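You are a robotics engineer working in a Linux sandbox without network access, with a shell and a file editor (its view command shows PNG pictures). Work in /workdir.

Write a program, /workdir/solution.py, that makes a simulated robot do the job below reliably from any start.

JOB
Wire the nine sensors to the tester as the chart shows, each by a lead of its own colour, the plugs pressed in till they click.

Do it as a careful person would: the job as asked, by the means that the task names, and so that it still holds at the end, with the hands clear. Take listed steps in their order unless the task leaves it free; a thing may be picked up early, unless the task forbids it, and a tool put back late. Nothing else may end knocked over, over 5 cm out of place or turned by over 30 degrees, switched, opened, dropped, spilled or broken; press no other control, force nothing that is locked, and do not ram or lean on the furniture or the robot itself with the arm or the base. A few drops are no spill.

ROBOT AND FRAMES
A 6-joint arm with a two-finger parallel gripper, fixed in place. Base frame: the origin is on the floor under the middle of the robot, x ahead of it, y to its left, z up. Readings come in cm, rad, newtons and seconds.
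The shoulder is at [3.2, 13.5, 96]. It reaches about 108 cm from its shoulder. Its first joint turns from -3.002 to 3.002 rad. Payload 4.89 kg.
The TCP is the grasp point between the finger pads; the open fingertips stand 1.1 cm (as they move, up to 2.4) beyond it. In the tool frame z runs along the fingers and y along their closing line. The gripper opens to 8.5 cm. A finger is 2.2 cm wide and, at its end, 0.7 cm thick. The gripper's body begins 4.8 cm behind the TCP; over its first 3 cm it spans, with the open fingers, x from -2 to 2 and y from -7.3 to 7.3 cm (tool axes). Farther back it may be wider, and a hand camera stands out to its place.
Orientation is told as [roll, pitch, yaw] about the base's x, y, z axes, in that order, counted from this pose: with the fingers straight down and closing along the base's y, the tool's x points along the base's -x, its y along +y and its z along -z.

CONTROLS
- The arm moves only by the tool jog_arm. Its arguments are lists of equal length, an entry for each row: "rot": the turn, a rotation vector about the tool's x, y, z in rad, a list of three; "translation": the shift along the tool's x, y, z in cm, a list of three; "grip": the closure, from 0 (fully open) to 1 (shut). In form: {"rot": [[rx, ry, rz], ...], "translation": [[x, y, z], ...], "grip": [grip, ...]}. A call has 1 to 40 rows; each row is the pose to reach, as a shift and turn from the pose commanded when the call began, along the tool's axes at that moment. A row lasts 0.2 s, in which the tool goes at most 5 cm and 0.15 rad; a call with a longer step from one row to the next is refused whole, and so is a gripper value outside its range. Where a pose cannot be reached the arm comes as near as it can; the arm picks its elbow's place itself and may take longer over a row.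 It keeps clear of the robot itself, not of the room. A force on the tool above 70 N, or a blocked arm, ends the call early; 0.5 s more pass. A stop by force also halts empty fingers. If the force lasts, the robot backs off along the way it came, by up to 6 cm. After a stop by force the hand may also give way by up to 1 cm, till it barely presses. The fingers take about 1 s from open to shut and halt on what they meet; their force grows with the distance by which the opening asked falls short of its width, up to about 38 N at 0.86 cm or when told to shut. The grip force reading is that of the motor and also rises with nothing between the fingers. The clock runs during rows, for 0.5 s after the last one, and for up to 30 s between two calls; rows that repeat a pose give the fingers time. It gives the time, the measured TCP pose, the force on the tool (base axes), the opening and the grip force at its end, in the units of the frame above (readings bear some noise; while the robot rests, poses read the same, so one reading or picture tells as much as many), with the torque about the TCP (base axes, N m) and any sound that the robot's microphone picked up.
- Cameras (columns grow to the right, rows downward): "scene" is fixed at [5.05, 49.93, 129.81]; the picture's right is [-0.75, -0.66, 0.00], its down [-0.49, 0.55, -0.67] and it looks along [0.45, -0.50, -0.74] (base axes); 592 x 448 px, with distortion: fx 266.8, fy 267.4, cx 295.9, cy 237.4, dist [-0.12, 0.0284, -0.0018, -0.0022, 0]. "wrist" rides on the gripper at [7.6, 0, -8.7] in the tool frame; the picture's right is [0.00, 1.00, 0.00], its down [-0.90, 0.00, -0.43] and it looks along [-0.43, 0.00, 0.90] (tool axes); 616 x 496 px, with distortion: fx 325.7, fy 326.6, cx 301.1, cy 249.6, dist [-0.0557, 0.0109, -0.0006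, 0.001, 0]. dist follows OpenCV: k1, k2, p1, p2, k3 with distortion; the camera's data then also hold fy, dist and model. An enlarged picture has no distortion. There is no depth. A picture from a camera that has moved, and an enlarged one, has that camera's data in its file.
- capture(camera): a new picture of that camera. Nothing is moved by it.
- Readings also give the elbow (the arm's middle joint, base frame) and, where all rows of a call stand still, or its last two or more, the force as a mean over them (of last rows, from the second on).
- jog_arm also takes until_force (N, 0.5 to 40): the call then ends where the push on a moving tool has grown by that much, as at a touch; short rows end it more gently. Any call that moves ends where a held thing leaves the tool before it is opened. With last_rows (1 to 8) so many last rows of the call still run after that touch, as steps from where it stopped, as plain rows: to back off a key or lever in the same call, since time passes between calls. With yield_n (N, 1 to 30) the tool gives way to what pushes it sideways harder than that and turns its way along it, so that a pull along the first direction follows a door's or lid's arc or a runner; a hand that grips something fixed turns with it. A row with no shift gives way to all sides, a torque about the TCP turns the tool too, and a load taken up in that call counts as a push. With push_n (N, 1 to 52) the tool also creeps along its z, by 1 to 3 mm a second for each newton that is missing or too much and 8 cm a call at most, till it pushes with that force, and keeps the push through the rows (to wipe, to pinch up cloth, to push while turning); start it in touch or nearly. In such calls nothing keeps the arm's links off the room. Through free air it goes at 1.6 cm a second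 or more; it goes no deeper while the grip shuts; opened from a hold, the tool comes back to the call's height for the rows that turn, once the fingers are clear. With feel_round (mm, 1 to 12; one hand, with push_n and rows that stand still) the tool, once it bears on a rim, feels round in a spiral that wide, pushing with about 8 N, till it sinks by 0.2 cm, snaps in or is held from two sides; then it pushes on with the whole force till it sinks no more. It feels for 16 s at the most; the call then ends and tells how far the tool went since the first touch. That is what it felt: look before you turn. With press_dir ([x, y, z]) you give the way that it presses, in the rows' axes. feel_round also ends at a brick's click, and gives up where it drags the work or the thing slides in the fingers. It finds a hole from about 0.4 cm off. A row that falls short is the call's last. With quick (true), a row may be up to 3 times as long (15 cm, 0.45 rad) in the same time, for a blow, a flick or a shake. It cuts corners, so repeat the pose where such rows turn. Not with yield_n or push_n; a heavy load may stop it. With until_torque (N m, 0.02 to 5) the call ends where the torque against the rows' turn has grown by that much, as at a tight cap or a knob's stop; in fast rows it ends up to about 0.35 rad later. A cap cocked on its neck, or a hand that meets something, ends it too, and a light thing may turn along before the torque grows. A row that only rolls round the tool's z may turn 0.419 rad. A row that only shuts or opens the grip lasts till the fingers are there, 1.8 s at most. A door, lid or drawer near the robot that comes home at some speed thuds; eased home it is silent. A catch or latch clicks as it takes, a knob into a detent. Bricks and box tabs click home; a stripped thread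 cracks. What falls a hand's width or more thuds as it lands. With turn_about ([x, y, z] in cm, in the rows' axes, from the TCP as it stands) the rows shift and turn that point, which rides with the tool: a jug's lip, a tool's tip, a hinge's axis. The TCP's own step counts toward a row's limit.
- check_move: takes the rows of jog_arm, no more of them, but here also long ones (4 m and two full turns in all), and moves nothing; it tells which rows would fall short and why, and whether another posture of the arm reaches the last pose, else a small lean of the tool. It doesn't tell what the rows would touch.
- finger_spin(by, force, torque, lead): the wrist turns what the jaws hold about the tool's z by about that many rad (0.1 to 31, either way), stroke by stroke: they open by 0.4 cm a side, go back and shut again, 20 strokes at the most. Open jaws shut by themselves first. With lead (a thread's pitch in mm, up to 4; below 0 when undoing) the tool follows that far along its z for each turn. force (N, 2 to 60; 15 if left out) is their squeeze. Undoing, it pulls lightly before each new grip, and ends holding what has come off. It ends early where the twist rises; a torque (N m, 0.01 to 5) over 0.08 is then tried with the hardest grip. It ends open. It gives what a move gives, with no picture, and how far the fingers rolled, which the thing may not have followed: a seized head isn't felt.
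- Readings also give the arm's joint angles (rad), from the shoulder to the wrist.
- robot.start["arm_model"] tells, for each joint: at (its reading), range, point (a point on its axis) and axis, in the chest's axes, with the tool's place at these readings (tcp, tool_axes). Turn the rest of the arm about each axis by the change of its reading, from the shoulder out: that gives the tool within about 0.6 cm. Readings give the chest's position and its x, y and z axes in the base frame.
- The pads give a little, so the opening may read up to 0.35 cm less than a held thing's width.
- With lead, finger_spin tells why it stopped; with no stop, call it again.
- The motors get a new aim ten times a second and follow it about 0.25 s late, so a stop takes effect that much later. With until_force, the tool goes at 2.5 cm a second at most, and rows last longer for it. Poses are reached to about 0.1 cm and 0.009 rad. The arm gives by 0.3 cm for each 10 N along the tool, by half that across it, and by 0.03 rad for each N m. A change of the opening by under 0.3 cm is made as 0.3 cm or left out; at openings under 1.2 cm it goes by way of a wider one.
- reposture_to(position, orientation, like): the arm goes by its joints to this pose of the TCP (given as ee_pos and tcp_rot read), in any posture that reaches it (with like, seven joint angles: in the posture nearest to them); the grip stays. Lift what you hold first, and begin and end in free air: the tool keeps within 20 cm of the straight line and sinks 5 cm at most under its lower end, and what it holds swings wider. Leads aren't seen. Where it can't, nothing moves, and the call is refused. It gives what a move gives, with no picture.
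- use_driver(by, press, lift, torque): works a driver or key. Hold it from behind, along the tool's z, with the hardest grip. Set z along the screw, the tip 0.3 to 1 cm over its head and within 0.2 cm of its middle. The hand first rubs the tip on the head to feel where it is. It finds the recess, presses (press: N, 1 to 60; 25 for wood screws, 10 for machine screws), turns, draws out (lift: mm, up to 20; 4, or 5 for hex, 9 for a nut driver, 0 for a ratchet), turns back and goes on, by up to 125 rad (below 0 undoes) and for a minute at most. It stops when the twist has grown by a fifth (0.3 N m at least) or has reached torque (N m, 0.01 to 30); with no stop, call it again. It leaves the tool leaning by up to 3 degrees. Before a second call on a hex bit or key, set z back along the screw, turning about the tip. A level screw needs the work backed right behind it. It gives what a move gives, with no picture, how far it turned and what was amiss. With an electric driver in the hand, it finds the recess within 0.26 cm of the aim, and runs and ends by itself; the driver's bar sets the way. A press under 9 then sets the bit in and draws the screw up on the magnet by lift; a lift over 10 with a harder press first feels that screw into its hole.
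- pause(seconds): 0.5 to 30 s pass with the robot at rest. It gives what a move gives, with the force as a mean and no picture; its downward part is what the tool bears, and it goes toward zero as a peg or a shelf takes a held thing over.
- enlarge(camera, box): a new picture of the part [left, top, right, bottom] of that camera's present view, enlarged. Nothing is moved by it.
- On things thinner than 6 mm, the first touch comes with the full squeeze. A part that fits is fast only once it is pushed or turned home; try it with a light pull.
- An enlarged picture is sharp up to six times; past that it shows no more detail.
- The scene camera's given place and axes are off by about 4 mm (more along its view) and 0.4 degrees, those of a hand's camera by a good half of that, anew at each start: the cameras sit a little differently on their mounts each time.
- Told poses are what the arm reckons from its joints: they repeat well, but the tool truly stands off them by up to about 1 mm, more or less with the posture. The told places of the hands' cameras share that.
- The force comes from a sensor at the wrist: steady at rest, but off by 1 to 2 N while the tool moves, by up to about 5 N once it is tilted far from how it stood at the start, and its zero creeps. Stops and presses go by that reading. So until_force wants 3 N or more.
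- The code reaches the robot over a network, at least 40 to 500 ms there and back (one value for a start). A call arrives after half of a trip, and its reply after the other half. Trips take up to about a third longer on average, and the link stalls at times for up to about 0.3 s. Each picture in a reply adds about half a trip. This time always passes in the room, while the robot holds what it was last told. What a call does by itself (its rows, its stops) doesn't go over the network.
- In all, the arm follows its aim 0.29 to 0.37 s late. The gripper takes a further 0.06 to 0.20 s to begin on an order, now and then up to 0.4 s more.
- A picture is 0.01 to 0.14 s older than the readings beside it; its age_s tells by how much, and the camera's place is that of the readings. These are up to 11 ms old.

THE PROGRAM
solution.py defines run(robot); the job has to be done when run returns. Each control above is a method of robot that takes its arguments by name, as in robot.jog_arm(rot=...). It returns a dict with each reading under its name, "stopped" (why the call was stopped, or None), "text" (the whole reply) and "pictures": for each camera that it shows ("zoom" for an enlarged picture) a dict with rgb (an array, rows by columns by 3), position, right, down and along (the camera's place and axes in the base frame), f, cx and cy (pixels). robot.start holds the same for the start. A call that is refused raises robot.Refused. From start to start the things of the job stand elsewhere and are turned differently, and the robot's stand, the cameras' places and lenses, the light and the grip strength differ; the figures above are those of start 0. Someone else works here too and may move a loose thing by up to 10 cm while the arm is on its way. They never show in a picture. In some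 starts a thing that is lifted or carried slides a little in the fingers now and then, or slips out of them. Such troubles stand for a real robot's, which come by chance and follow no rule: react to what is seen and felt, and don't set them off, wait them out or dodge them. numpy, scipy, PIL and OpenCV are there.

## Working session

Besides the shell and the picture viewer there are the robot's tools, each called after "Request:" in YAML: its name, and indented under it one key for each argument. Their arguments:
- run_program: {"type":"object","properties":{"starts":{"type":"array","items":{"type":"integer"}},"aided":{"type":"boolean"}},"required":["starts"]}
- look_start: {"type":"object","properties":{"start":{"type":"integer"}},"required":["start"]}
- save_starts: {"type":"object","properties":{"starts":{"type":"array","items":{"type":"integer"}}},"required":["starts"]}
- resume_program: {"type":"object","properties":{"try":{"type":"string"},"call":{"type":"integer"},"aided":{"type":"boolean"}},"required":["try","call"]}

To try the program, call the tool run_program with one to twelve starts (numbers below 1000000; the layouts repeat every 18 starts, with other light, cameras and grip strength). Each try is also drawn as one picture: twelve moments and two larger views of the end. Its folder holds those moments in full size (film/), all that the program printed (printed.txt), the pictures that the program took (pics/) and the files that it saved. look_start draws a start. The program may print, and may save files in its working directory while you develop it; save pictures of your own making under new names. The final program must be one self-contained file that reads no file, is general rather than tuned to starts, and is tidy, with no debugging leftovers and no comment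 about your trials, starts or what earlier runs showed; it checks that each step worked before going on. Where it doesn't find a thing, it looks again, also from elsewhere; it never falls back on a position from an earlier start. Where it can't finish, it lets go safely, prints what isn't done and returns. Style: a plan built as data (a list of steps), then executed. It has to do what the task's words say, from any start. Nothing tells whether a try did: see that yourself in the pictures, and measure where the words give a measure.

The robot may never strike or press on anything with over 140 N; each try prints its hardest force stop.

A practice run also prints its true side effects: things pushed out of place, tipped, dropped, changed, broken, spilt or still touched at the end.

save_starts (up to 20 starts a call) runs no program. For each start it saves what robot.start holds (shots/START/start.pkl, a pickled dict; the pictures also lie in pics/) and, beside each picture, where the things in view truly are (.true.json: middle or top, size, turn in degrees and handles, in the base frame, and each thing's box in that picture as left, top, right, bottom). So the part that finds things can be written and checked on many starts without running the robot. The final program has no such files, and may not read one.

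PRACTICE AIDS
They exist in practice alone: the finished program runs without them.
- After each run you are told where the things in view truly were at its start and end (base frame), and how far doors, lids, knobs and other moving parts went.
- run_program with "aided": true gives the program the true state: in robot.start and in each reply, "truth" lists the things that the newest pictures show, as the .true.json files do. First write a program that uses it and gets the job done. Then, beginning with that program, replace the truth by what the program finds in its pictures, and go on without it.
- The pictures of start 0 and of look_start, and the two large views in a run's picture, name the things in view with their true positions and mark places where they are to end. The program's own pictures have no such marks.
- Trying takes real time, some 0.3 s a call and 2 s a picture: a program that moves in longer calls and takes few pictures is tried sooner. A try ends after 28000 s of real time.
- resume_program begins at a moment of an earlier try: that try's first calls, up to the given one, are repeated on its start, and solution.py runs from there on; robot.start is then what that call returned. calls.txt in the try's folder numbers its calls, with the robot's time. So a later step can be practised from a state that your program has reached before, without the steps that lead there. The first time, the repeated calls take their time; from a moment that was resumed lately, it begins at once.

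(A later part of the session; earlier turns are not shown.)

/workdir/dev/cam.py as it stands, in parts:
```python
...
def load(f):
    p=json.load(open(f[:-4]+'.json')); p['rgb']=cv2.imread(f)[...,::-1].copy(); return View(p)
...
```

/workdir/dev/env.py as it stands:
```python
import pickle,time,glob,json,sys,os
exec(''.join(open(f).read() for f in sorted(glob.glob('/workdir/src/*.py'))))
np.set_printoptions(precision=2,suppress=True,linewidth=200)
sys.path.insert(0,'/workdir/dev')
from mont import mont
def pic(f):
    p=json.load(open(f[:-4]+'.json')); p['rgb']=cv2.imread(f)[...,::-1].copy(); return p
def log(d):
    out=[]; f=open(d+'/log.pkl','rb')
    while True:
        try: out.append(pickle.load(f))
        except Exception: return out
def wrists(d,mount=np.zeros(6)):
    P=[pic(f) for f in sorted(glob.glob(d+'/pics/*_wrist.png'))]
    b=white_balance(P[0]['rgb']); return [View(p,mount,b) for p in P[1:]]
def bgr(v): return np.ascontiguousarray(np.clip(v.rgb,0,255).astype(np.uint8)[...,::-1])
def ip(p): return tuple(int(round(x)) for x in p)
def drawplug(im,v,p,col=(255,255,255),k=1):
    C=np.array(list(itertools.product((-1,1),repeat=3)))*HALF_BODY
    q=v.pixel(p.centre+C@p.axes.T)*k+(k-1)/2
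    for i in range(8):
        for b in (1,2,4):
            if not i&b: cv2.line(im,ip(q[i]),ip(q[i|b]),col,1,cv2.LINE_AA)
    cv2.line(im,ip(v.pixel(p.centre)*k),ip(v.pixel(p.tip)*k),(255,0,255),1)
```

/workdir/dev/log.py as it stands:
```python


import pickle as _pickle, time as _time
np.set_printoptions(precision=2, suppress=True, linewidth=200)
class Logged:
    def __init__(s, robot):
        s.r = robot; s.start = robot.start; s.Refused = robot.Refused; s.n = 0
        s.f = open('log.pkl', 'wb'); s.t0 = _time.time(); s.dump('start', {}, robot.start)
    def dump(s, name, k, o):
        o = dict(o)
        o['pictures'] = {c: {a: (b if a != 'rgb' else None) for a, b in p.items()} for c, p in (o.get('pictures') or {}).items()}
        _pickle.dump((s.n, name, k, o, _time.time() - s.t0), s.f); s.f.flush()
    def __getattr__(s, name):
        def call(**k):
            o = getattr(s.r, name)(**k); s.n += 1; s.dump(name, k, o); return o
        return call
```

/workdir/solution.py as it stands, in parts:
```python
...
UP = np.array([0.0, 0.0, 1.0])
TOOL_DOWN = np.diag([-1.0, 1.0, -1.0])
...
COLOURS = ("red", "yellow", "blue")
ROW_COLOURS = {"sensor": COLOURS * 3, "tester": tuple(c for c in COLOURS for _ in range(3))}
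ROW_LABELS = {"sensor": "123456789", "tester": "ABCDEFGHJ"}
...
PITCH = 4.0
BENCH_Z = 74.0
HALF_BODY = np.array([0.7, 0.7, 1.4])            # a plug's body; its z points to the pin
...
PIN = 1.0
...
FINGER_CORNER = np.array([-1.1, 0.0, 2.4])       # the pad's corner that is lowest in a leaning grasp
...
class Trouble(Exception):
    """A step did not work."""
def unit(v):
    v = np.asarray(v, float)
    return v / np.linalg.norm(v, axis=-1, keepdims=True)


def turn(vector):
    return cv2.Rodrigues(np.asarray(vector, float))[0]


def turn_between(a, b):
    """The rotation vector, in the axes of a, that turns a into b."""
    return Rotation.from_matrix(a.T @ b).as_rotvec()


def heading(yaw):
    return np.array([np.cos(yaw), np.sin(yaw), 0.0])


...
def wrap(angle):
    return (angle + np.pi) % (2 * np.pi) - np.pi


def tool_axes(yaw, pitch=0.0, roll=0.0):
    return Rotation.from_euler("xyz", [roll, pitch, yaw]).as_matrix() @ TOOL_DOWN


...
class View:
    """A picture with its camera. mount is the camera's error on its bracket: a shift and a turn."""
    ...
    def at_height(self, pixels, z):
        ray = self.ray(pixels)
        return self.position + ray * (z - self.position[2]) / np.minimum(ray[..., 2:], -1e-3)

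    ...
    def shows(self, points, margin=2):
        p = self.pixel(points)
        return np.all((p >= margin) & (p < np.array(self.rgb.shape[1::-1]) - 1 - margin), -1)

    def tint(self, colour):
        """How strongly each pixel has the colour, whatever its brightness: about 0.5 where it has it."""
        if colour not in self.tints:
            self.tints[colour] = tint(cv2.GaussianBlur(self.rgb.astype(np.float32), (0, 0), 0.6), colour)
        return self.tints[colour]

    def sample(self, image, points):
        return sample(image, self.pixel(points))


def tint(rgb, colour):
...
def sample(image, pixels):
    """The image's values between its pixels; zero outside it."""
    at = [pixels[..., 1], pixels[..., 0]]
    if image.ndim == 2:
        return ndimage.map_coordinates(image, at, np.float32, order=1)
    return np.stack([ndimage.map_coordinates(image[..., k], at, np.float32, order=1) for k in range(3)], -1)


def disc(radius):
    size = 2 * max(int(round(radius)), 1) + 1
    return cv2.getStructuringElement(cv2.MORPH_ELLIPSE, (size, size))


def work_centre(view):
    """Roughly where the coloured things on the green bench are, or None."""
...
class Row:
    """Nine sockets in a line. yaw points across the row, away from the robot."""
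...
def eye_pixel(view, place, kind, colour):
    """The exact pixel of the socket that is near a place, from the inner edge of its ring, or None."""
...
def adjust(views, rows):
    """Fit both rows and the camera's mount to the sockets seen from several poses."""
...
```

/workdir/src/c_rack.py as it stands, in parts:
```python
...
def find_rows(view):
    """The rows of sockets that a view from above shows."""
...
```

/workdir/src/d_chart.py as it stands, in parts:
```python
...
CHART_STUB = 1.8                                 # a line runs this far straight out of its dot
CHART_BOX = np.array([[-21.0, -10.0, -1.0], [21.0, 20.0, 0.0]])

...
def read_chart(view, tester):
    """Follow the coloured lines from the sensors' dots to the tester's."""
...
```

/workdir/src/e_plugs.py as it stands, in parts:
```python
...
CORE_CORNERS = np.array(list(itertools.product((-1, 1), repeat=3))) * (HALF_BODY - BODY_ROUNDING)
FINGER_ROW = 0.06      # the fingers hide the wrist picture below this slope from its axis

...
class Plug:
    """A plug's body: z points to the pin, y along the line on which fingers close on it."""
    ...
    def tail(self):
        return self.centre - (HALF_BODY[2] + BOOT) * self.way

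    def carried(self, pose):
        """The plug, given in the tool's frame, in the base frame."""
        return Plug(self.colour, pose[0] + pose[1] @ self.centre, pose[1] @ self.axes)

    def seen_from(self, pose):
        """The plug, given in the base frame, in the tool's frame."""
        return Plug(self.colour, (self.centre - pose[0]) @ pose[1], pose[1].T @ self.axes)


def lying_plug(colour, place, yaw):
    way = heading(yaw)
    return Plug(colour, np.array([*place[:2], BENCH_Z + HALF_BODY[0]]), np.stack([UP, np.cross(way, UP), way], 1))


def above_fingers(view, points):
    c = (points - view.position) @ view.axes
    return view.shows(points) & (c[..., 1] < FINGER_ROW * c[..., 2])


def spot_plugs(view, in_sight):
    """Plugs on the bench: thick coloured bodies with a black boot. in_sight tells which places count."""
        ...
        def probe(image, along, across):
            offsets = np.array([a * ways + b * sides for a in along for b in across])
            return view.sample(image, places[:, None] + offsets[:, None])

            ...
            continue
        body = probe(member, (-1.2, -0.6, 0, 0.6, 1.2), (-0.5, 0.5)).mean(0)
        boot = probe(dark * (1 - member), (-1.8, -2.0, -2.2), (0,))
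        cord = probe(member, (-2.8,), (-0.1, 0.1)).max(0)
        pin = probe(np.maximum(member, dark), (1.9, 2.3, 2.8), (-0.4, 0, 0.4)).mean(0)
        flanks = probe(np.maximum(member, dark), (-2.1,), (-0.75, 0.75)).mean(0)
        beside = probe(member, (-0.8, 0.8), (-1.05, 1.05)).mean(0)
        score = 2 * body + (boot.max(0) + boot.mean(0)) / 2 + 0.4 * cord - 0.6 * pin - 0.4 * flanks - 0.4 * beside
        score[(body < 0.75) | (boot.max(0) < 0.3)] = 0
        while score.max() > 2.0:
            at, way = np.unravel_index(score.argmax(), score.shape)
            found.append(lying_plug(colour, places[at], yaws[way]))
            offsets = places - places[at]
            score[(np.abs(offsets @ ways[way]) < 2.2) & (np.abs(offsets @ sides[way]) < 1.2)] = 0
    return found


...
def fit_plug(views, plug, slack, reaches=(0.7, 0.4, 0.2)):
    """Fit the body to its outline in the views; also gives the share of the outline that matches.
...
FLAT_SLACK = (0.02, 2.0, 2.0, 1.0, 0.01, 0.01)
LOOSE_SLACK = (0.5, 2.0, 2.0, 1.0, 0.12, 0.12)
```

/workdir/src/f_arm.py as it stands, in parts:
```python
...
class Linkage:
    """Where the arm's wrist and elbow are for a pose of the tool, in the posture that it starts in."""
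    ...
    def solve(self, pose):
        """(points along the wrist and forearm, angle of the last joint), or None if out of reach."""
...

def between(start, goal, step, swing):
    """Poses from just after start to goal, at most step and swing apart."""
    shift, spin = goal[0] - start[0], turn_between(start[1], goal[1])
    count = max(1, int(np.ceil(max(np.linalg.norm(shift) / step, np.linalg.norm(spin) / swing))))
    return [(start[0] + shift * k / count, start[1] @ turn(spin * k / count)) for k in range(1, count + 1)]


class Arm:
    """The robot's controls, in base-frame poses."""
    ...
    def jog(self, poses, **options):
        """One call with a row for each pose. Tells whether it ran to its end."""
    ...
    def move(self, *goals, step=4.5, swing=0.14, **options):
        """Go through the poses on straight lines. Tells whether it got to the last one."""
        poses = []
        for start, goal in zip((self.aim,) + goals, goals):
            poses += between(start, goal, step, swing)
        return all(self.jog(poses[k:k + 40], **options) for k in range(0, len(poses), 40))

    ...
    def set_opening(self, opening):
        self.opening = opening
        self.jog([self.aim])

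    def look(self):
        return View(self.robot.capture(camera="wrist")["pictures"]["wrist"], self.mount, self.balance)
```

View /workdir/tmp/m.png

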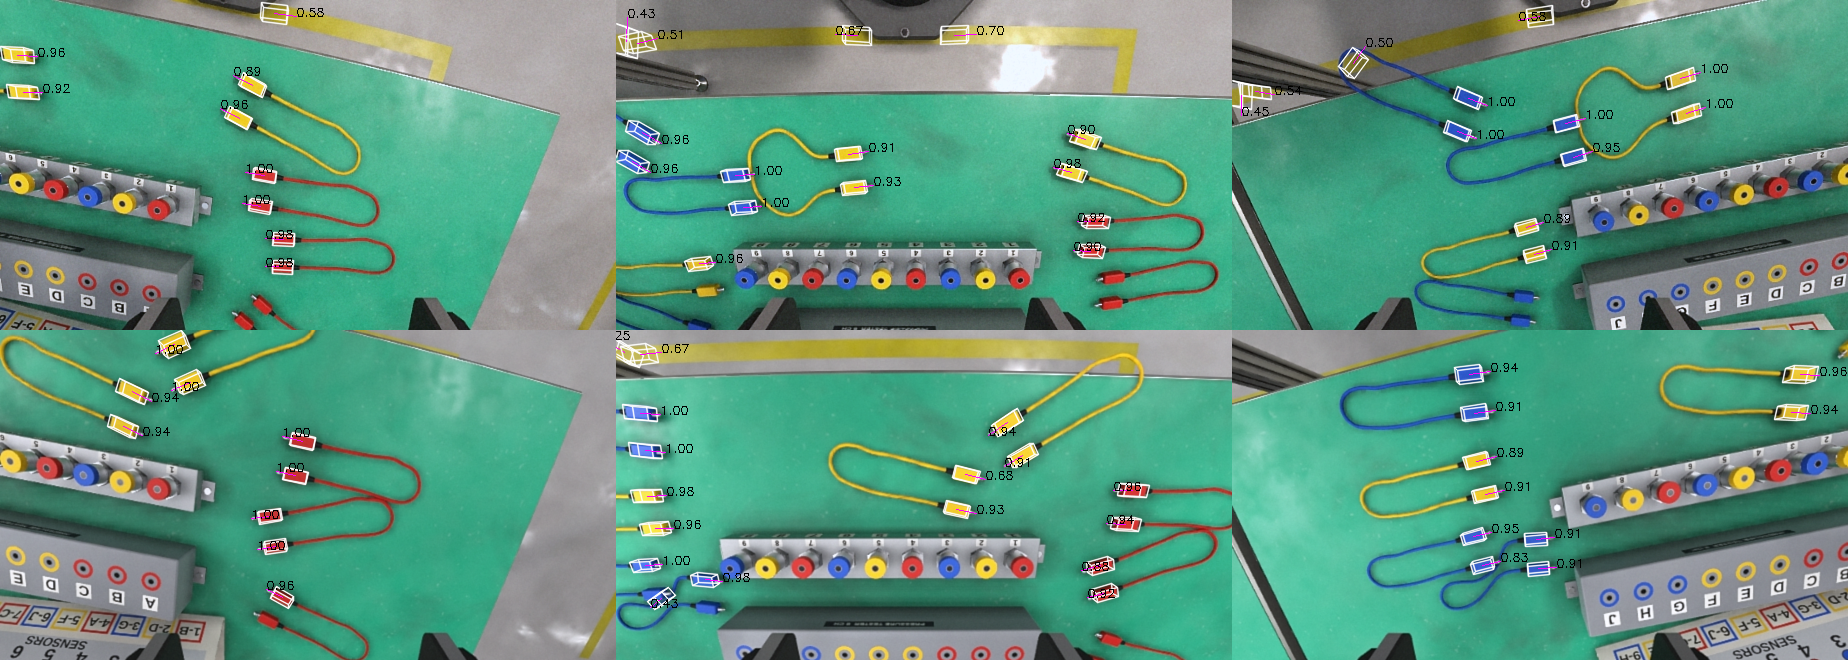

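```bash
cd /workdir; python3 - <<'EOF'
s=open('src/e_plugs.py').read()
s=s.replace('''    return view.shows(points) & (c''','''    return view.shows(points, margin) & (c''').replace("def above_fingers(view, points):","def above_fingers(view, points, margin=25):")
s=s.replace('''        score[(body < 0.75) | (boot.max(0) < 0.3)] = 0
''','''        on_bench = probe(green.astype(np.float32), (2.0, 3.0), (0,)).mean((0, 2)) > 0.2
        score[(body < 0.75) | (boot.max(0) < 0.3) | ~on_bench[:, None]] = 0
''')
s=s.replace("FINGER_ROW = 0.06 ","FINGER_ROW = 0.03 ")
open('src/e_plugs.py','w').write(s)
s=open('src/f_arm.py').read()
s=s.rstrip('\n')+'''

    def look_closely(self, point, size=200):
        """An enlarged wrist picture about a point."""
        start = self.robot.start
        roll, pitch, yaw = start["tcp_rot"]
        in_tool = (point - self.pose[0]) @ self.pose[1]
        middle = View(start["pictures"]["wrist"]).pixel(start["ee_pos"] + tool_axes(yaw, pitch, roll) @ in_tool)
        half = np.array([0.5, 0.4]) * size
        box = [int(edge) for edge in (*(middle - half), *(middle + half))]
        return View(self.robot.enlarge(camera="wrist", box=box)["pictures"]["zoom"], self.mount, self.balance)


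'''
s=s.replace('''def between(start, goal, step, swing):
    """Poses from just after start to goal, at most step and swing apart."""
    shift, spin = goal[0] - start[0], turn_between(start[1], goal[1])
    count = max(1, int(np.ceil(max(np.linalg.norm(shift) / step, np.linalg.norm(spin) / swing))))
    return [(start[0] + shift * k / count, start[1] @ turn(spin * k / count)) for k in range(1, count + 1)]
''','''def tool_angles(pose):
    """Yaw, pitch and roll, with the yaw counted on from the arm's own bearing so that it never wraps."""
    roll, pitch, yaw = Rotation.from_matrix(pose[1] @ TOOL_DOWN).as_euler("xyz")
    bearing = yaw_of(pose[0]) - 0.2
    return np.array([bearing + wrap(yaw - bearing), pitch, roll])


def between(poses, step=4.5, swing=0.14):
    """Rows from just after the first pose through the others, at most step and swing apart."""
    rows = []
    for start, goal in zip(poses, poses[1:]):
        angles = tool_angles(start)
        shift, spin = goal[0] - start[0], tool_angles(goal) - angles
        count = max(1, int(np.ceil(max(np.linalg.norm(shift) / step, np.linalg.norm(spin) / swing))))
        rows += [(start[0] + shift * k / count, tool_axes(*(angles + spin * k / count))) for k in range(1, count + 1)]
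    return rows
''')
s=s.replace('''        poses = []
        for start, goal in zip((self.aim,) + goals, goals):
            poses += between(start, goal, step, swing)
''','''        poses = between((self.aim, *goals), step, swing)
''')
open('src/f_arm.py','w').write(s)
EOF
cat > src/g_cell.py <<'EOF'
# ---------------------------------------------------------------- what is where

CELL = 0.15            # the bench map's grain
ROW_BOX = {"sensor": np.array([[-2.5, -21.0, -7.0], [2.5, 21.0, -4.0]]),
           "tester": np.array([[-3.3, -20.0, -7.0], [3.3, 20.0, 0.0]])}
SENSORS_BOX = np.array([[-1.3, -17.3, -7.0], [1.3, 17.3, 0.0]])
LINK_RADII = np.array([5.8, 4.5, 5.8, 4.5, 5.8, 4.5])


def hand_spheres(opening):
    """The hand as spheres (x, y, z, radius) in the tool frame: its finger ends, and the rest."""
    ends, rest = [], []
    for side in (-1, 1):
        ends += [(x, side * (opening / 2 + 0.35), z, 0.35) for x in (-0.8, 0, 0.8) for z in (2.1, 1.3, 0.5)]
        ends += [(0, side * (opening / 2 + 0.7), z, 0.7) for z in (1.2, 0.3, -0.6)]
        rest += [(0, side * y, z, r) for y, z, r in ((opening / 2 + 1.6, -2.4, 1.5), (opening / 4 + 3.6, -4.6, 1.4),
                                                     (5.4, -7.0, 1.3), (1.8, -5.5, 2.0), (2.2, -8.0, 2.0))]
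        rest += [(x, side * 0.9, z, 0.6) for x, z in ((-4.95, -8.45), (-4.95, -11.5), (8.4, -8.6), (7.0, -9.3))]
        rest += [(x, side * 1.5, -10.2, 1.0) for x in (-2.5, 2.5)]
    rest += [(0, 0, z, 3.9) for z in (-12.5, -15, -17.5, -20)] + [(8.2, 0, -10, 1.6), (5.3, 0, -11.3, 1.0)]
    return np.array(ends), np.array(rest)


def box_distance(points, box):
    out = np.maximum(box[0] - points, points - box[1])
    return np.linalg.norm(np.maximum(out, 0), axis=-1) + np.minimum(out.max(-1), 0)


class Bench:
    """The rack, the chart, the plugs that are in, and a map of the loose leads."""

    def __init__(self, linkage, rows, chart):
        self.linkage, self.rows, self.chart = linkage, rows, chart
        self.frame = rows["sensor"]
        self.seated = {}
        self.loose = []
        self.corner = np.array([-36.0, -66.0])
        back, left = np.meshgrid(np.arange(-36, 34, CELL), np.arange(-66, 66, CELL), indexing="ij")
        self.ground = self.place(back, left, 0.3)
        self.paint = np.zeros(back.shape, np.uint8)
        self.top = np.zeros(back.shape, np.uint8)

    def place(self, back, left, height):
        """The point that far behind and left of the middle sensor, and that high above the bench."""
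        local = np.broadcast_arrays(back, left, height + BENCH_Z - self.frame.middle[2])
        return self.frame.middle + np.stack(local, -1) @ self.frame.axes.T

    def cells(self, points):
        index = np.round((self.frame.local(points)[..., :2] - self.corner) / CELL).astype(int)
        return tuple(np.moveaxis(np.clip(index, 0, np.array(self.top.shape) - 1), -1, 0))

    def distance(self, points):
        """From each point to the nearest thing that stands on the bench."""
        sheet = (points - self.chart.origin) @ self.chart.axes
        gaps = [box_distance(row.local(points), ROW_BOX[kind]) for kind, row in self.rows.items()]
        gaps += [box_distance(self.frame.local(points), SENSORS_BOX), box_distance(sheet, CHART_BOX)]
        gaps += [box_distance(points - plug.centre, np.outer([-1.4, 2.2], UP)) - 0.8 for plug in self.seated.values()]
        return np.min(gaps, 0)

    def clearance(self, pose, opening, fingers=True):
        """The least gap between the robot and the bench or what stands on it; negative if out of reach."""
        links = self.linkage.solve(pose)
        if links is None:
            return -99.0
        ends, rest = hand_spheres(opening)
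        spheres = np.vstack([ends, rest]) if fingers else rest
        points = np.vstack([pose[0] + spheres[:, :3] @ pose[1].T, links[0]])
        gaps = np.minimum(self.distance(points), points[:, 2] - BENCH_Z)
        return float(np.min(gaps - np.concatenate([spheres[:, 3], LINK_RADII])))

    def in_sight(self, view, points):
        """Which points on the bench a view shows steeply, and not behind the fingers, rack or chart."""
        slope = (view.position - points) / (view.position - points)[..., 2:]
        seen = above_fingers(view, points) & (np.linalg.norm(slope, axis=-1) < 1.45)
        for height in (0, 3, 6, 9, 12) if self.seated else (0, 3, 6):
            back, left, _ = np.moveaxis(self.frame.local(points + height * slope), -1, 0)
            seen &= (back < -1.6) | (np.abs(left) > 18)
        sheet, eye = (points - self.chart.origin) @ self.chart.axes, (view.position - self.chart.origin) @ self.chart.axes
        across = eye[0] + (sheet[..., 0] - eye[0]) * eye[2] / np.maximum(eye[2] - sheet[..., 2], 1e-3)
        return seen & ((sheet[..., 2] > 0) | (np.abs(across) > CHART_BOX[1, 0]))

    def update(self, view):
        """Replace what is known of the part of the bench that a view shows."""
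        seen = self.in_sight(view, self.ground)
        pixels = view.pixel(self.ground[seen])
        green = np.zeros_like(self.top)
        green[seen] = sample(view.tint("green"), pixels) > 0.3
        known = cv2.findNonZero(self.top | cv2.morphologyEx(green, cv2.MORPH_OPEN, disc(5)))
        if known is not None:
            cv2.fillConvexPoly(self.top, cv2.convexHull(known), 1)
        tints = np.array([sample(view.tint(colour), pixels) for colour in COLOURS])
        self.paint[seen] = np.where(tints.max(0) > 0.1, tints.argmax(0) + 1, 0)
        fits = [fit_plug([view], plug, FLAT_SLACK) for plug in spot_plugs(view, self.in_sight)]
        fresh = [plug for plug, match in fits if match > 0.5]
        self.loose = fresh + [old for old in self.loose
                              if not self.in_sight(view, np.array([old.tip, old.tail])).all()
                              and all(np.linalg.norm(old.centre - new.centre) > 1.2 for new in fresh)]

    def lead_of(self, plug):
        """The map's cells that hang together with a plug, and the plugs among them."""
        mask = (self.paint == COLOURS.index(plug.colour) + 1).astype(np.uint8)
        kin = [other for other in self.loose if other.colour == plug.colour]
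        for other in kin + [plug]:
            ends = [tuple(int(i) for i in self.cells(p)[::-1]) for p in (other.centre, other.tail - 0.4 * other.way)]
            cv2.line(mask, *ends, 1, 4)
        parts = cv2.connectedComponents(mask)[1]
        lead = parts == parts[self.cells(plug.centre)]
        return lead, [other for other in kin if lead[self.cells(other.centre)]]

    def room(self, without):
        """For each cell, the distance to the nearest lead or edge, with some cells taken as cleared."""
        cleared = cv2.dilate(without.astype(np.uint8), disc(3)) > 0
        free = (self.top > 0) & ((self.paint == 0) | cleared)
        return cv2.distanceTransform(free.astype(np.uint8), cv2.DIST_L2, 5) * CELL

    def route(self, start, goal, opening):
        """Poses that lead from start to goal well clear of everything."""
        wanted = min(2.5, self.clearance(start, opening), self.clearance(goal, opening)) - 0.15
        ways = [[goal]]
        for inward, rise in itertools.product((1.0, 0.85), (0, 5, 10, 16, 24)):
            level = max(start[0][2], goal[0][2]) + rise
            ways.append([(np.array([*(inward * p[:2]), level]), axes) for p, axes in (start, goal)] + [goal])
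        for way in ways:
            if all(self.clearance(pose, opening) >= max(wanted, -0.5) for pose in between([start, *way], 3, 0.2)):
                return way
        raise Trouble("no free way for the arm")


EOF
sed -i 's/CHART_BOX = np.array(\[\[-21.0, -10.0, -1.0\], \[21.0, 20.0, 0.0\]\])/CHART_BOX = np.array([[-21.0, -10.0, -16.0], [21.0, 20.0, 0.0]])     # the sheet and its stand/' src/d_chart.py
cat > src/h_choose.py <<'EOF'
# ---------------------------------------------------------------- choosing poses

CAMERA = np.array([7.6, 0.0, -8.7])
SIGHT = unit([-0.12, 0.0, 1.0])      # the middle of the wrist picture's part that the fingers leave free
GRASP_OPENING = 2.6
LEANS = np.radians([60, 55, 50, 45, 40])
HANG = 25.5                          # from a held plug's centre down to the tip of the hanging one
LOOP = 3.5                           # a cable comes down this far beside the upright plug that it leaves


def viewpoint(target, distance, yaw, pitch=0.1):
    axes = tool_axes(yaw, pitch)
    return target - axes @ (CAMERA + distance * SIGHT), axes


def grasp_pose(plug, lean):
    """The hand leans back over the cable, so that a quarter turn about the fingers sets the plug upright."""
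    dip = np.arcsin(-plug.way[2])
    axes = tool_axes(yaw_of(-plug.way), min(lean - dip, LEANS[0]))
    corner = plug.centre - 0.3 * plug.way - 0.48 * unit(UP - plug.way * plug.way[2])
    corner[2] = max(corner[2], BENCH_Z + 0.22)
    return corner - axes @ FINGER_CORNER, axes


def lean_of(held):
    return float(np.arctan2(held.way[2], held.way[0]))


def upright_pose(held, tip, yaw):
    """The pose that sets a held plug upright with its tip at a place; the cable leaves toward yaw."""
    axes = tool_axes(yaw, lean_of(held) - np.pi / 2)
    return tip - axes @ held.tip, axes


def choose_lean(bench, plug, leans=LEANS):
    """(cost, lean) of the best way to grasp a loose plug, or None."""
    others = [other for other in bench.loose if np.linalg.norm(other.centre - plug.centre) > 1.0]
    spheres = np.vstack(hand_spheres(GRASP_OPENING))
    options = []
    for lean in leans:
        position, axes = grasp_pose(plug, lean)
        gap = min(bench.clearance((position + rise * UP, axes), GRASP_OPENING, fingers=False) for rise in (0, 4, 8))
        points = position + spheres[:, :3] @ axes.T
        if gap > 0.6 and np.min(bench.distance(points) - spheres[:, 3]) > 0.1:
            crowd = [box_distance((points - o.centre) @ o.axes, [-HALF_BODY, HALF_BODY]) - spheres[:, 3] for o in others]
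            squeeze = max(0.0, 0.2 - np.min(crowd, initial=1.0))
            options.append((8 * (LEANS[0] - lean) + 2 * max(0.0, 1.4 - gap) + 25 * squeeze, lean))
    return min(options, default=None)


def choose_yaw(bench, held, socket, wish):
    """(cost, yaw) for pressing a held plug into a socket, with the cable leaving toward wish if it can."""
    arches = np.reshape([plug.tail + 1.2 * UP for plug in bench.seated.values()], (-1, 3))
    spheres = np.vstack(hand_spheres(GRASP_OPENING))
    options = []
    for yaw in bench.frame.yaw + np.radians(np.arange(-180, 180, 15)):
        position, axes = upright_pose(held, socket - PIN * UP, yaw)
        gap = min(bench.clearance((position + rise * UP, axes), GRASP_OPENING, fingers=False) for rise in (0, 8))
        if gap > 0.4:
            points = position + spheres[:, :3] @ axes.T
            near = (np.linalg.norm(arches[:, None] - points, axis=2) - spheres[:, 3]).min(1)
            cost = abs(wrap(yaw - wish)) + np.sum(np.maximum(0, 2.0 - near)) * 0.5 + max(0.0, 2.0 - gap)
            options.append((cost, yaw))
    return min(options, default=None)


def choose_lane(bench, sensor, socket, room):
    """(cost, plug) for where the free plug is to lie while the first goes into a sensor."""
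    left = (4 - sensor) * PITCH
    options = []
    for side, back, along in itertools.product((-1, 1), (-9.5, -11, -12.5, -14), (4, 6, 8, 10, 12)):
        if not 12 < np.hypot(back, along - 2.4) < 15.2:
            continue
        way = side * bench.frame.axes[:, 1]
        plug = lying_plug(ROW_COLOURS["sensor"][sensor], bench.place(back, left + side * along, 0), yaw_of(way))
        track = room[bench.cells(plug.centre + np.outer(np.arange(-4, 7), way))]
        cost = np.mean(np.maximum(0, 4.5 - track) ** 2) + 0.2 * abs(back + 11) + 0.1 * abs(along - 10)
        options.append((cost + (side != np.sign(sensor - socket)), plug))
    return min(options, key=lambda option: option[0])


EOF
cat > src/i_job.py <<'EOF'
# ---------------------------------------------------------------- the job

class Job:
    def __init__(self, robot):
        self.arm = Arm(robot)
        self.linkage = Linkage(robot.start)
        self.bench = None
        self.held = None

    def travel(self, goal, **options):
        arm = self.arm
        if not arm.move(*self.bench.route(arm.aim, goal, max(arm.opening, arm.width)), **options):
            raise Trouble(f"a move ended early: {arm.reading['stopped']}")

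    def look_at(self, target, distance, yaw):
        """Look down at a place on the bench and bring the map up to date."""
        poses = [viewpoint(target, distance + more, y, pitch)
                 for more in (0, 6) for y in (yaw, yaw_of(target)) for pitch in (0.1, -0.15, -0.4)]
        pose = next((p for p in poses if self.bench.clearance(p, self.arm.opening) > 3), None)
        if pose is None:
            raise Trouble("no place to look from")
        self.travel(pose)
        view = self.arm.look()
        self.bench.update(view)
        return view

    def survey(self):
        arm = self.arm
        centre = work_centre(View(arm.robot.start["pictures"]["scene"]))
        arm.move(viewpoint(centre + 6 * UP, 42, yaw_of(centre), 0))
        views = [arm.look()]
        rows = find_rows(views[0])
        row = rows["sensor"]
        back, left, _ = row.axes.T
        for target, distance, yaw, pitch in ((row.middle + 3 * back - 6 * left, 29, -1.0, 0.0),
                                             (row.middle + 22 * back + 5 * UP, 42, 0.0, -0.6),
                                             (row.middle + 3 * back + 6 * left, 29, 1.0, 0.0)):
            arm.move(viewpoint(target, distance, row.yaw + yaw, pitch))
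            views.append(arm.look())
        self.bench = bench = Bench(self.linkage, rows, read_chart(views[2], rows["tester"]))
        for back, left in ((0, 31), (-12, 0), (0, -31)):
            self.travel(viewpoint(bench.place(back, left, 0), 46, row.yaw, 0.0))
            views.append(arm.look())
        rows, arm.mount = adjust(views, rows)
        self.bench = bench = Bench(self.linkage, rows, read_chart(views[2], rows["tester"]))
        for view in views[:1] + views[4:]:
            bench.update(view)
        say("survey", rows, arm.mount, bench.chart.wiring, [sum(p.colour == c for p in bench.loose) for c in COLOURS])

    def choose_lead(self):
        bench, options = self.bench, []
        for plug in bench.loose:
            grasp = choose_lean(bench, plug)
            if grasp is None:
                continue
            lead, plugs = bench.lead_of(plug)
            room = bench.room(lead if len(plugs) <= 2 else np.zeros_like(lead))
            back, left, _ = bench.frame.local(bench.ground[lead]).T
            in_the_way = np.mean((back < -5) & (back > -18) & (np.abs(left) < 26))
            for sensor, socket in bench.chart.wiring.items():
                if ROW_COLOURS["sensor"][sensor] == plug.colour and ("sensor", sensor) not in bench.seated:
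                    cost, lane = choose_lane(bench, sensor, socket, room)
                    options.append((cost + grasp[0] + 3 * (len(plugs) != 2) - 4 * in_the_way, plug, sensor, lane))
        if not options:
            raise Trouble("no lead can be taken")
        return min(options, key=lambda option: option[0])[1:]

    def pick(self, plug, views=()):
        arm, bench = self.arm, self.bench
        grasp = choose_lean(bench, plug)
        if grasp is None:
            raise Trouble("the hand cannot get at the plug")
        position, axes = grasp_pose(plug, grasp[1])
        arm.opening = GRASP_OPENING
        self.travel((position + 3.5 * UP, axes))
        view = arm.look()
        seen, match = fit_plug([*views, view], plug, LOOSE_SLACK if views else FLAT_SLACK)
        say("pick", plug.colour, bench.frame.local(seen.centre), "moved", seen.centre - plug.centre, "way", seen.way, "match", match, "lean", np.degrees(grasp[1]), grasp[0])
        if match < 0.5:
            raise Trouble("the plug is not where it was")
        pose = grasp_pose(seen, grasp[1])
        arm.move((pose[0] + 1.6 * UP, pose[1]), pose, until_force=6)
        arm.set_opening(0.0)
        if not 1.15 < arm.width < 1.6:
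            raise Trouble("the fingers did not close on a plug")
        self.held = seen.seen_from(arm.pose)
        self.inspect()

    def inspect(self, also=None):
        arm = self.arm
        lean = lean_of(self.held)
        way = np.array([np.cos(lean), 0, np.sin(lean)])
        side = np.array([0, 1.0, 0])
        plug = Plug(self.held.colour, self.held.centre * [1, 0, 1], np.stack([np.cross(side, way), side, way], 1)).carried(arm.pose)
        view = arm.look_closely(plug.centre + 0.7 * plug.way, 220)
        seen, match = fit_plug([view], plug, (0.02, 0.1, 1.0, 0.01, 0.01, 0.005), (0.4, 0.2, 0.1))
        self.held = seen.seen_from(arm.pose)
        say("  held", self.held.centre, np.degrees(lean_of(self.held)).round(1), "match", round(match, 2), "width", arm.width)
        return view

    def lay(self, lane, socket):
        """Lift the lead clear, trail its free plug into the lane, and bring the held one over a socket."""
        arm, bench = self.arm, self.bench
        choice = choose_yaw(bench, self.held, socket, yaw_of(lane.tail - socket))
        if choice is None:
            raise Trouble("no room for the hand at the socket")
        yaw = choice[1]

        def hanging(place, height):
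            tip = np.array([*place[:2], BENCH_Z + height - HALF_BODY[2] - PIN]) - LOOP * heading(yaw)
            return upright_pose(self.held, tip, yaw)

        here = self.held.carried(arm.pose).centre
        back, left, _ = bench.frame.local(here)
        lane_back = bench.frame.local(lane.centre)[0]
        touchdown = lane.tip + 3 * lane.way
        way = [(arm.aim[0] + 10 * UP, arm.aim[1]),
               hanging(bench.place(back + np.clip(lane_back - back, -8, 8), left, 0), HANG + 4),
               hanging(bench.place(lane_back, left, 0), HANG + 4),
               hanging(touchdown + lane.way, HANG + 4)]
        down = [hanging(touchdown - 4 * lane.way, HANG - 3), hanging(lane.tail - 15.5 * lane.way, 15),
                upright_pose(self.held, socket + 6 * UP, yaw), upright_pose(self.held, socket + 1.2 * UP, yaw)]
        say("  lay", bench.frame.local(lane.centre), lane.way, "yaw", np.degrees(yaw).round(), round(choice[0], 2), "clear", min(bench.clearance(p, 1.4) for p in between(way + down[:-1])))
        if not (arm.move(*way, step=4) and arm.move(*down, step=2.5)):
            raise Trouble(f"a move ended early: {arm.reading['stopped']}")
        return yaw

    def carry(self, anchor, socket):
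        """Bring the second plug of a lead over the sensors to its socket."""
        arm, bench = self.arm, self.bench
        start = tool_angles(arm.aim)[0]
        choice = choose_yaw(bench, self.held, socket, bench.frame.yaw + np.sign(wrap(start - bench.frame.yaw)) * 2.6)
        if choice is None:
            raise Trouble("no room for the hand at the socket")
        yaw = choice[1]
        here = self.held.carried(arm.pose).centre
        over = here + 0.35 * (anchor - here)
        way = [(arm.aim[0] + 4 * UP, arm.aim[1]), upright_pose(self.held, np.array([*over[:2], socket[2] + 7]), yaw),
               upright_pose(self.held, socket + 6 * UP, yaw), upright_pose(self.held, socket + 1.2 * UP, yaw)]
        say("  carry yaw", np.degrees(yaw).round(), round(choice[0], 2), "clear", min(bench.clearance(p, 1.4) for p in between(way[:-1])))
        if not arm.move(*way, step=3):
            raise Trouble(f"a move ended early: {arm.reading['stopped']}")
        return yaw

    def press(self, kind, index, yaw):
        arm, bench = self.arm, self.bench
        socket = bench.rows[kind].socket(index)
        view = self.inspect()
        pixel = eye_pixel(view, socket, kind, self.held.colour)
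        if pixel is not None:
            say("  eye", view.at_height(pixel, socket[2]) - socket)
        arm.sounds.clear()

        def offset():
            return self.held.carried(arm.pose).tip - socket

        arm.shift(0.3 * UP - offset())
        say("  above", offset())
        zero = arm.force
        aim = arm.aim[0] - offset()
        arm.move((aim + 0.2 * UP, arm.aim[1]), (aim - 1.3 * UP, arm.aim[1]), step=0.25, until_force=5)
        say("  touch", offset(), arm.force - zero, arm.sounds)
        if not arm.sounds and offset()[2] < -0.3:
            arm.shift(-(PIN + offset()[2] + 1.2) * UP, step=0.25, until_force=30)
            say("  push", offset(), arm.force - zero, arm.sounds)
        if not arm.sounds:
            arm.jog([arm.aim] * 5, push_n=30, feel_round=4, press_dir=(-UP @ arm.aim[1]).tolist())
            say("  feel", offset(), arm.force - zero, arm.sounds, arm.reading["stopped"])
        if not arm.sounds:
            self.inspect()
            raise Trouble("no click")
        bench.seated[kind, index] = self.held.carried(arm.pose)
        self.held = None
        arm.set_opening(2.3)
        arm.move((arm.pose[0] - 2 * arm.pose[1][:, 2], arm.aim[1]), (arm.pose[0] - 2 * arm.pose[1][:, 2] + 6 * UP, arm.aim[1]), step=2.5)

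    def wire(self):
        bench = self.bench
        plug, sensor, lane = self.choose_lead()
        index = bench.chart.wiring[sensor]
        say("WIRE", sensor + 1, ROW_LABELS["tester"][index])
        self.pick(plug)
        anchor = bench.rows["sensor"].socket(sensor)
        self.press("sensor", sensor, self.lay(lane, anchor))
        view = self.look_at(lane.centre, 28, bench.frame.yaw + 0.5 * wrap(yaw_of(-lane.way) - bench.frame.yaw))
        mate = min((p for p in bench.loose if p.colour == plug.colour), key=lambda p: np.linalg.norm(p.centre - lane.centre))
        say("  mate off", (mate.centre - lane.centre) @ lane.axes, np.degrees(wrap(yaw_of(mate.way) - yaw_of(lane.way))).round())
        self.pick(mate, [view])
        bench.loose = [p for p in bench.loose if p is not mate]
        self.press("tester", index, self.carry(anchor, bench.rows["tester"].socket(index)))
        self.look_at(bench.place(0, 0, 0), 40, bench.frame.yaw)
        if not bench.in_sight(self.arm.look(), plug.centre):
            self.look_at(plug.centre, 36, bench.frame.yaw)


EOF
cat > dev/tail.py <<'EOF'
_R = [None]
def say(*a):
    r = _R[0]
    with open('say.txt', 'a') as f:
        print('%4d %5.0f %5.0f' % (r.n, _J[0].arm.reading['clock'], _time.time() - r.t0), *a, file=f)
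_J = [None]
def run(robot):
    import traceback
    robot = _R[0] = Logged(robot)
    job = _J[0] = Job(robot)
    try:
        job.survey()
        for _ in range(9):
            job.wire()
            if _time.time() - robot.t0 > 1500: break
    except Exception:
        say(traceback.format_exc())
        job.arm.look()
EOF
cat > dev/build.sh <<'EOF'
cd /workdir; cat src/*.py dev/log.py dev/tail.py > solution.py; python3 -m py_compile solution.py
EOF
sh dev/build.sh
cat > tmp/t.py <<'EOF'
exec(open('dev/env.py').read())
cal=pickle.load(open('tmp/cal.pkl','rb'))
say=print
for s in [0,3,5,7]:
    V=wrists(f'runs/006_start{s}',cal[s][1]); S,T=[Row(*r) for r in cal[s][0]]
    st=pickle.load(open(f'shots/{s}/start.pkl','rb'))
    B=Bench(Linkage(st),{'sensor':S,'tester':T},read_chart(V[4],T))
    t=time.time()
    for v in V[:1]+V[5:]: B.update(v)
    print(time.time()-t,[(p.colour[0],len(B.lead_of(p)[1]),(lambda c:c and (round(float(c[0]),1),round(c[1]*57.3)))(choose_lean(B,p))) for p in B.loose])
    j=Job.__new__(Job); j.bench=B; t=time.time(); p,se,l=j.choose_lead(); print(time.time()-t,S.local(p.centre),se,S.local(l.centre))
    h=p.seen_from(grasp_pose(p,LEANS[0])); print(h.centre,h.axes,choose_yaw(B,h,T.socket(0),2.6+S.yaw),choose_yaw(B,h,T.socket(8),-2.6+S.yaw))
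EOF
python3 tmp/t.py
```

```text
1.0206387042999268 [('y', 2, (2.9, 40)), ('y', 2, None), ('y', 2, (0.0, 60)), ('b', 2, (0.7, 55)), ('b', 1, None), ('b', 2, (1.4, 50)), ('b', 1, None), ('r', 2, (0.8, 55)), ('r', 2, None), ('r', 3, (0.7, 55)), ('y', 2, (0.0, 60)), ('y', 2, (0.0, 60)), ('y', 2, (0.0, 60)), ('r', 3, (2.1, 45)), ('r', 3, (2.1, 45)), ('r', 1, None)]
0.15532732009887695 [-14.31   1.84  -5.95] 1 [-11.     2.    -5.95]
[-0.53 -0.    2.42] [[ 0.87  0.    0.5 ]
 [-0.    1.   -0.  ]
 [-0.5  -0.    0.87]] (np.float64(0.5056048976068048), np.float64(2.0944965382463394)) (np.float64(0.5056048976068048), np.float64(-2.094293666540051))
1.1412899494171143 [('y', 1, (0.0, 60)), ('y', 1, (1.6, 60)), ('y', 1, (0.0, 60)), ('y', 1, (0.0, 60)), ('b', 2, (0.0, 60)), ('b', 2, (0.0, 60)), ('b', 2, (2.7, 50)), ('b', 2, (0.0, 60)), ('r', 2, (0.0, 60)), ('r', 2, (0.0, 60)), ('y', 2, (0.0, 60)), ('y', 2, (0.0, 60)), ('r', 1, (0.0, 60)), ('r', 1, (0.0, 60)), ('r', 1, None), ('b', 1, (0.0, 60)), ('b', 1, (0.0, 60))]
0.21007847785949707 [-11.28 -17.91  -5.98] 5 [-11.     6.    -5.98]
[-0.53 -0.    2.42] [[ 0.87 -0.    0.5 ]
 [ 0.    1.    0.  ]
 [-0.5   0.    0.87]] (np.float64(0.017993877991494323), np.float64(2.6180614574314047)) (np.float64(0.017993877991494323), np.float64(-2.617926298551584))
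1.2855277061462402 [('y', 2, (0.0, 60)), ('y', 2, (0.0, 60)), ('y', 2, (0.0, 60)), ('y', 2, (0.0, 60)), ('b', 2, (0.0, 60)), ('b', 1, (0.0, 60)), ('b', 2, (0.0, 60)), ('b', 1, (0.0, 60)), ('r', 2, (0.0, 60)), ('r', 2, (0.0, 60)), ('r', 2, (0.0, 60)), ('y', 2, (0.0, 60)), ('y', 2, (0.0, 60)), ('r', 2, (0.0, 60)), ('r', 1, None)]
0.17682600021362305 [-12.62   3.93  -5.94] 1 [-11.     2.    -5.94]
[-0.53 -0.    2.42] [[ 0.87  0.    0.5 ]
 [-0.    1.    0.  ]
 [-0.5  -0.    0.87]] (np.float64(0.017993877991494323), np.float64(3.402848676998918)) (np.float64(0.017993877991494323), np.float64(-1.8331390789840707))
0.8590075969696045 [('y', 1, (0.0, 60)), ('y', 1, (0.0, 60)), ('y', 1, (0.0, 60)), ('y', 1, (0.0, 60)), ('b', 4, (7.0, 45)), ('b', 1, (0.0, 60)), ('b', 4, None), ('r', 1, (0.0, 60)), ('r', 1, (0.0, 60)), ('r', 1, None), ('y', 2, (0.0, 60)), ('y', 2, (0.0, 60)), ('b', 1, (0.0, 60)), ('r', 1, None), ('r', 1, None), ('b', 4, (0.0, 60)), ('b', 4, (0.0, 60))]
0.15990900993347168 [-11.67  -0.46  -5.98] 1 [-12.5    6.    -5.99]
[-0.53  0.    2.42] [[ 0.87  0.    0.5 ]
 [-0.    1.   -0.  ]
 [-0.5  -0.    0.87]] (np.float64(0.5056048976068048), np.float64(2.0946053432209104)) (np.float64(0.5056048976068048), np.float64(-2.09418486156548))
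```

```bash
cd /workdir && ls -la && wc -l src/*.py dev/* && cat dev/build.sh
```

```text
total 96
drwxr-xr-x 10 agent agent  4096 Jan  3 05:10 .
drwxr-xr-x 22 root  root   4096 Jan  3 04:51 ..
drwxr-xr-x  2 agent agent  4096 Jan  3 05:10 __pycache__
drwxr-xr-x  2 agent agent  4096 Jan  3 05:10 dev
drwxr-xr-x  2 agent agent  4096 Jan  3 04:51 pics
drwxr-xr-x 15 agent agent  4096 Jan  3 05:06 runs
drwxr-xr-x 20 agent agent  4096 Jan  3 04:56 shots
-rw-r--r--  1 agent agent 50428 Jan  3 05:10 solution.py
drwxr-xr-x  2 agent agent  4096 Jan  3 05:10 src
drwxr-xr-x  3 agent agent  4096 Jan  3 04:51 start0
drwxr-xr-x  2 agent agent  4096 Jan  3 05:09 tmp
   72 src/a_head.py
  111 src/b_view.py
  121 src/c_rack.py
   61 src/d_chart.py
  138 src/e_plugs.py
  122 src/f_arm.py
  128 src/g_cell.py
   81 src/h_choose.py
  195 src/i_job.py
   44 dev/base.py
    1 dev/build.sh
   24 dev/cam.py
   24 dev/env.py
   16 dev/log.py
   15 dev/mont.py
   18 dev/tail.py
 1171 total
cd /workdir; cat src/*.py dev/log.py dev/tail.py > solution.py; python3 -m py_compile solution.py
```

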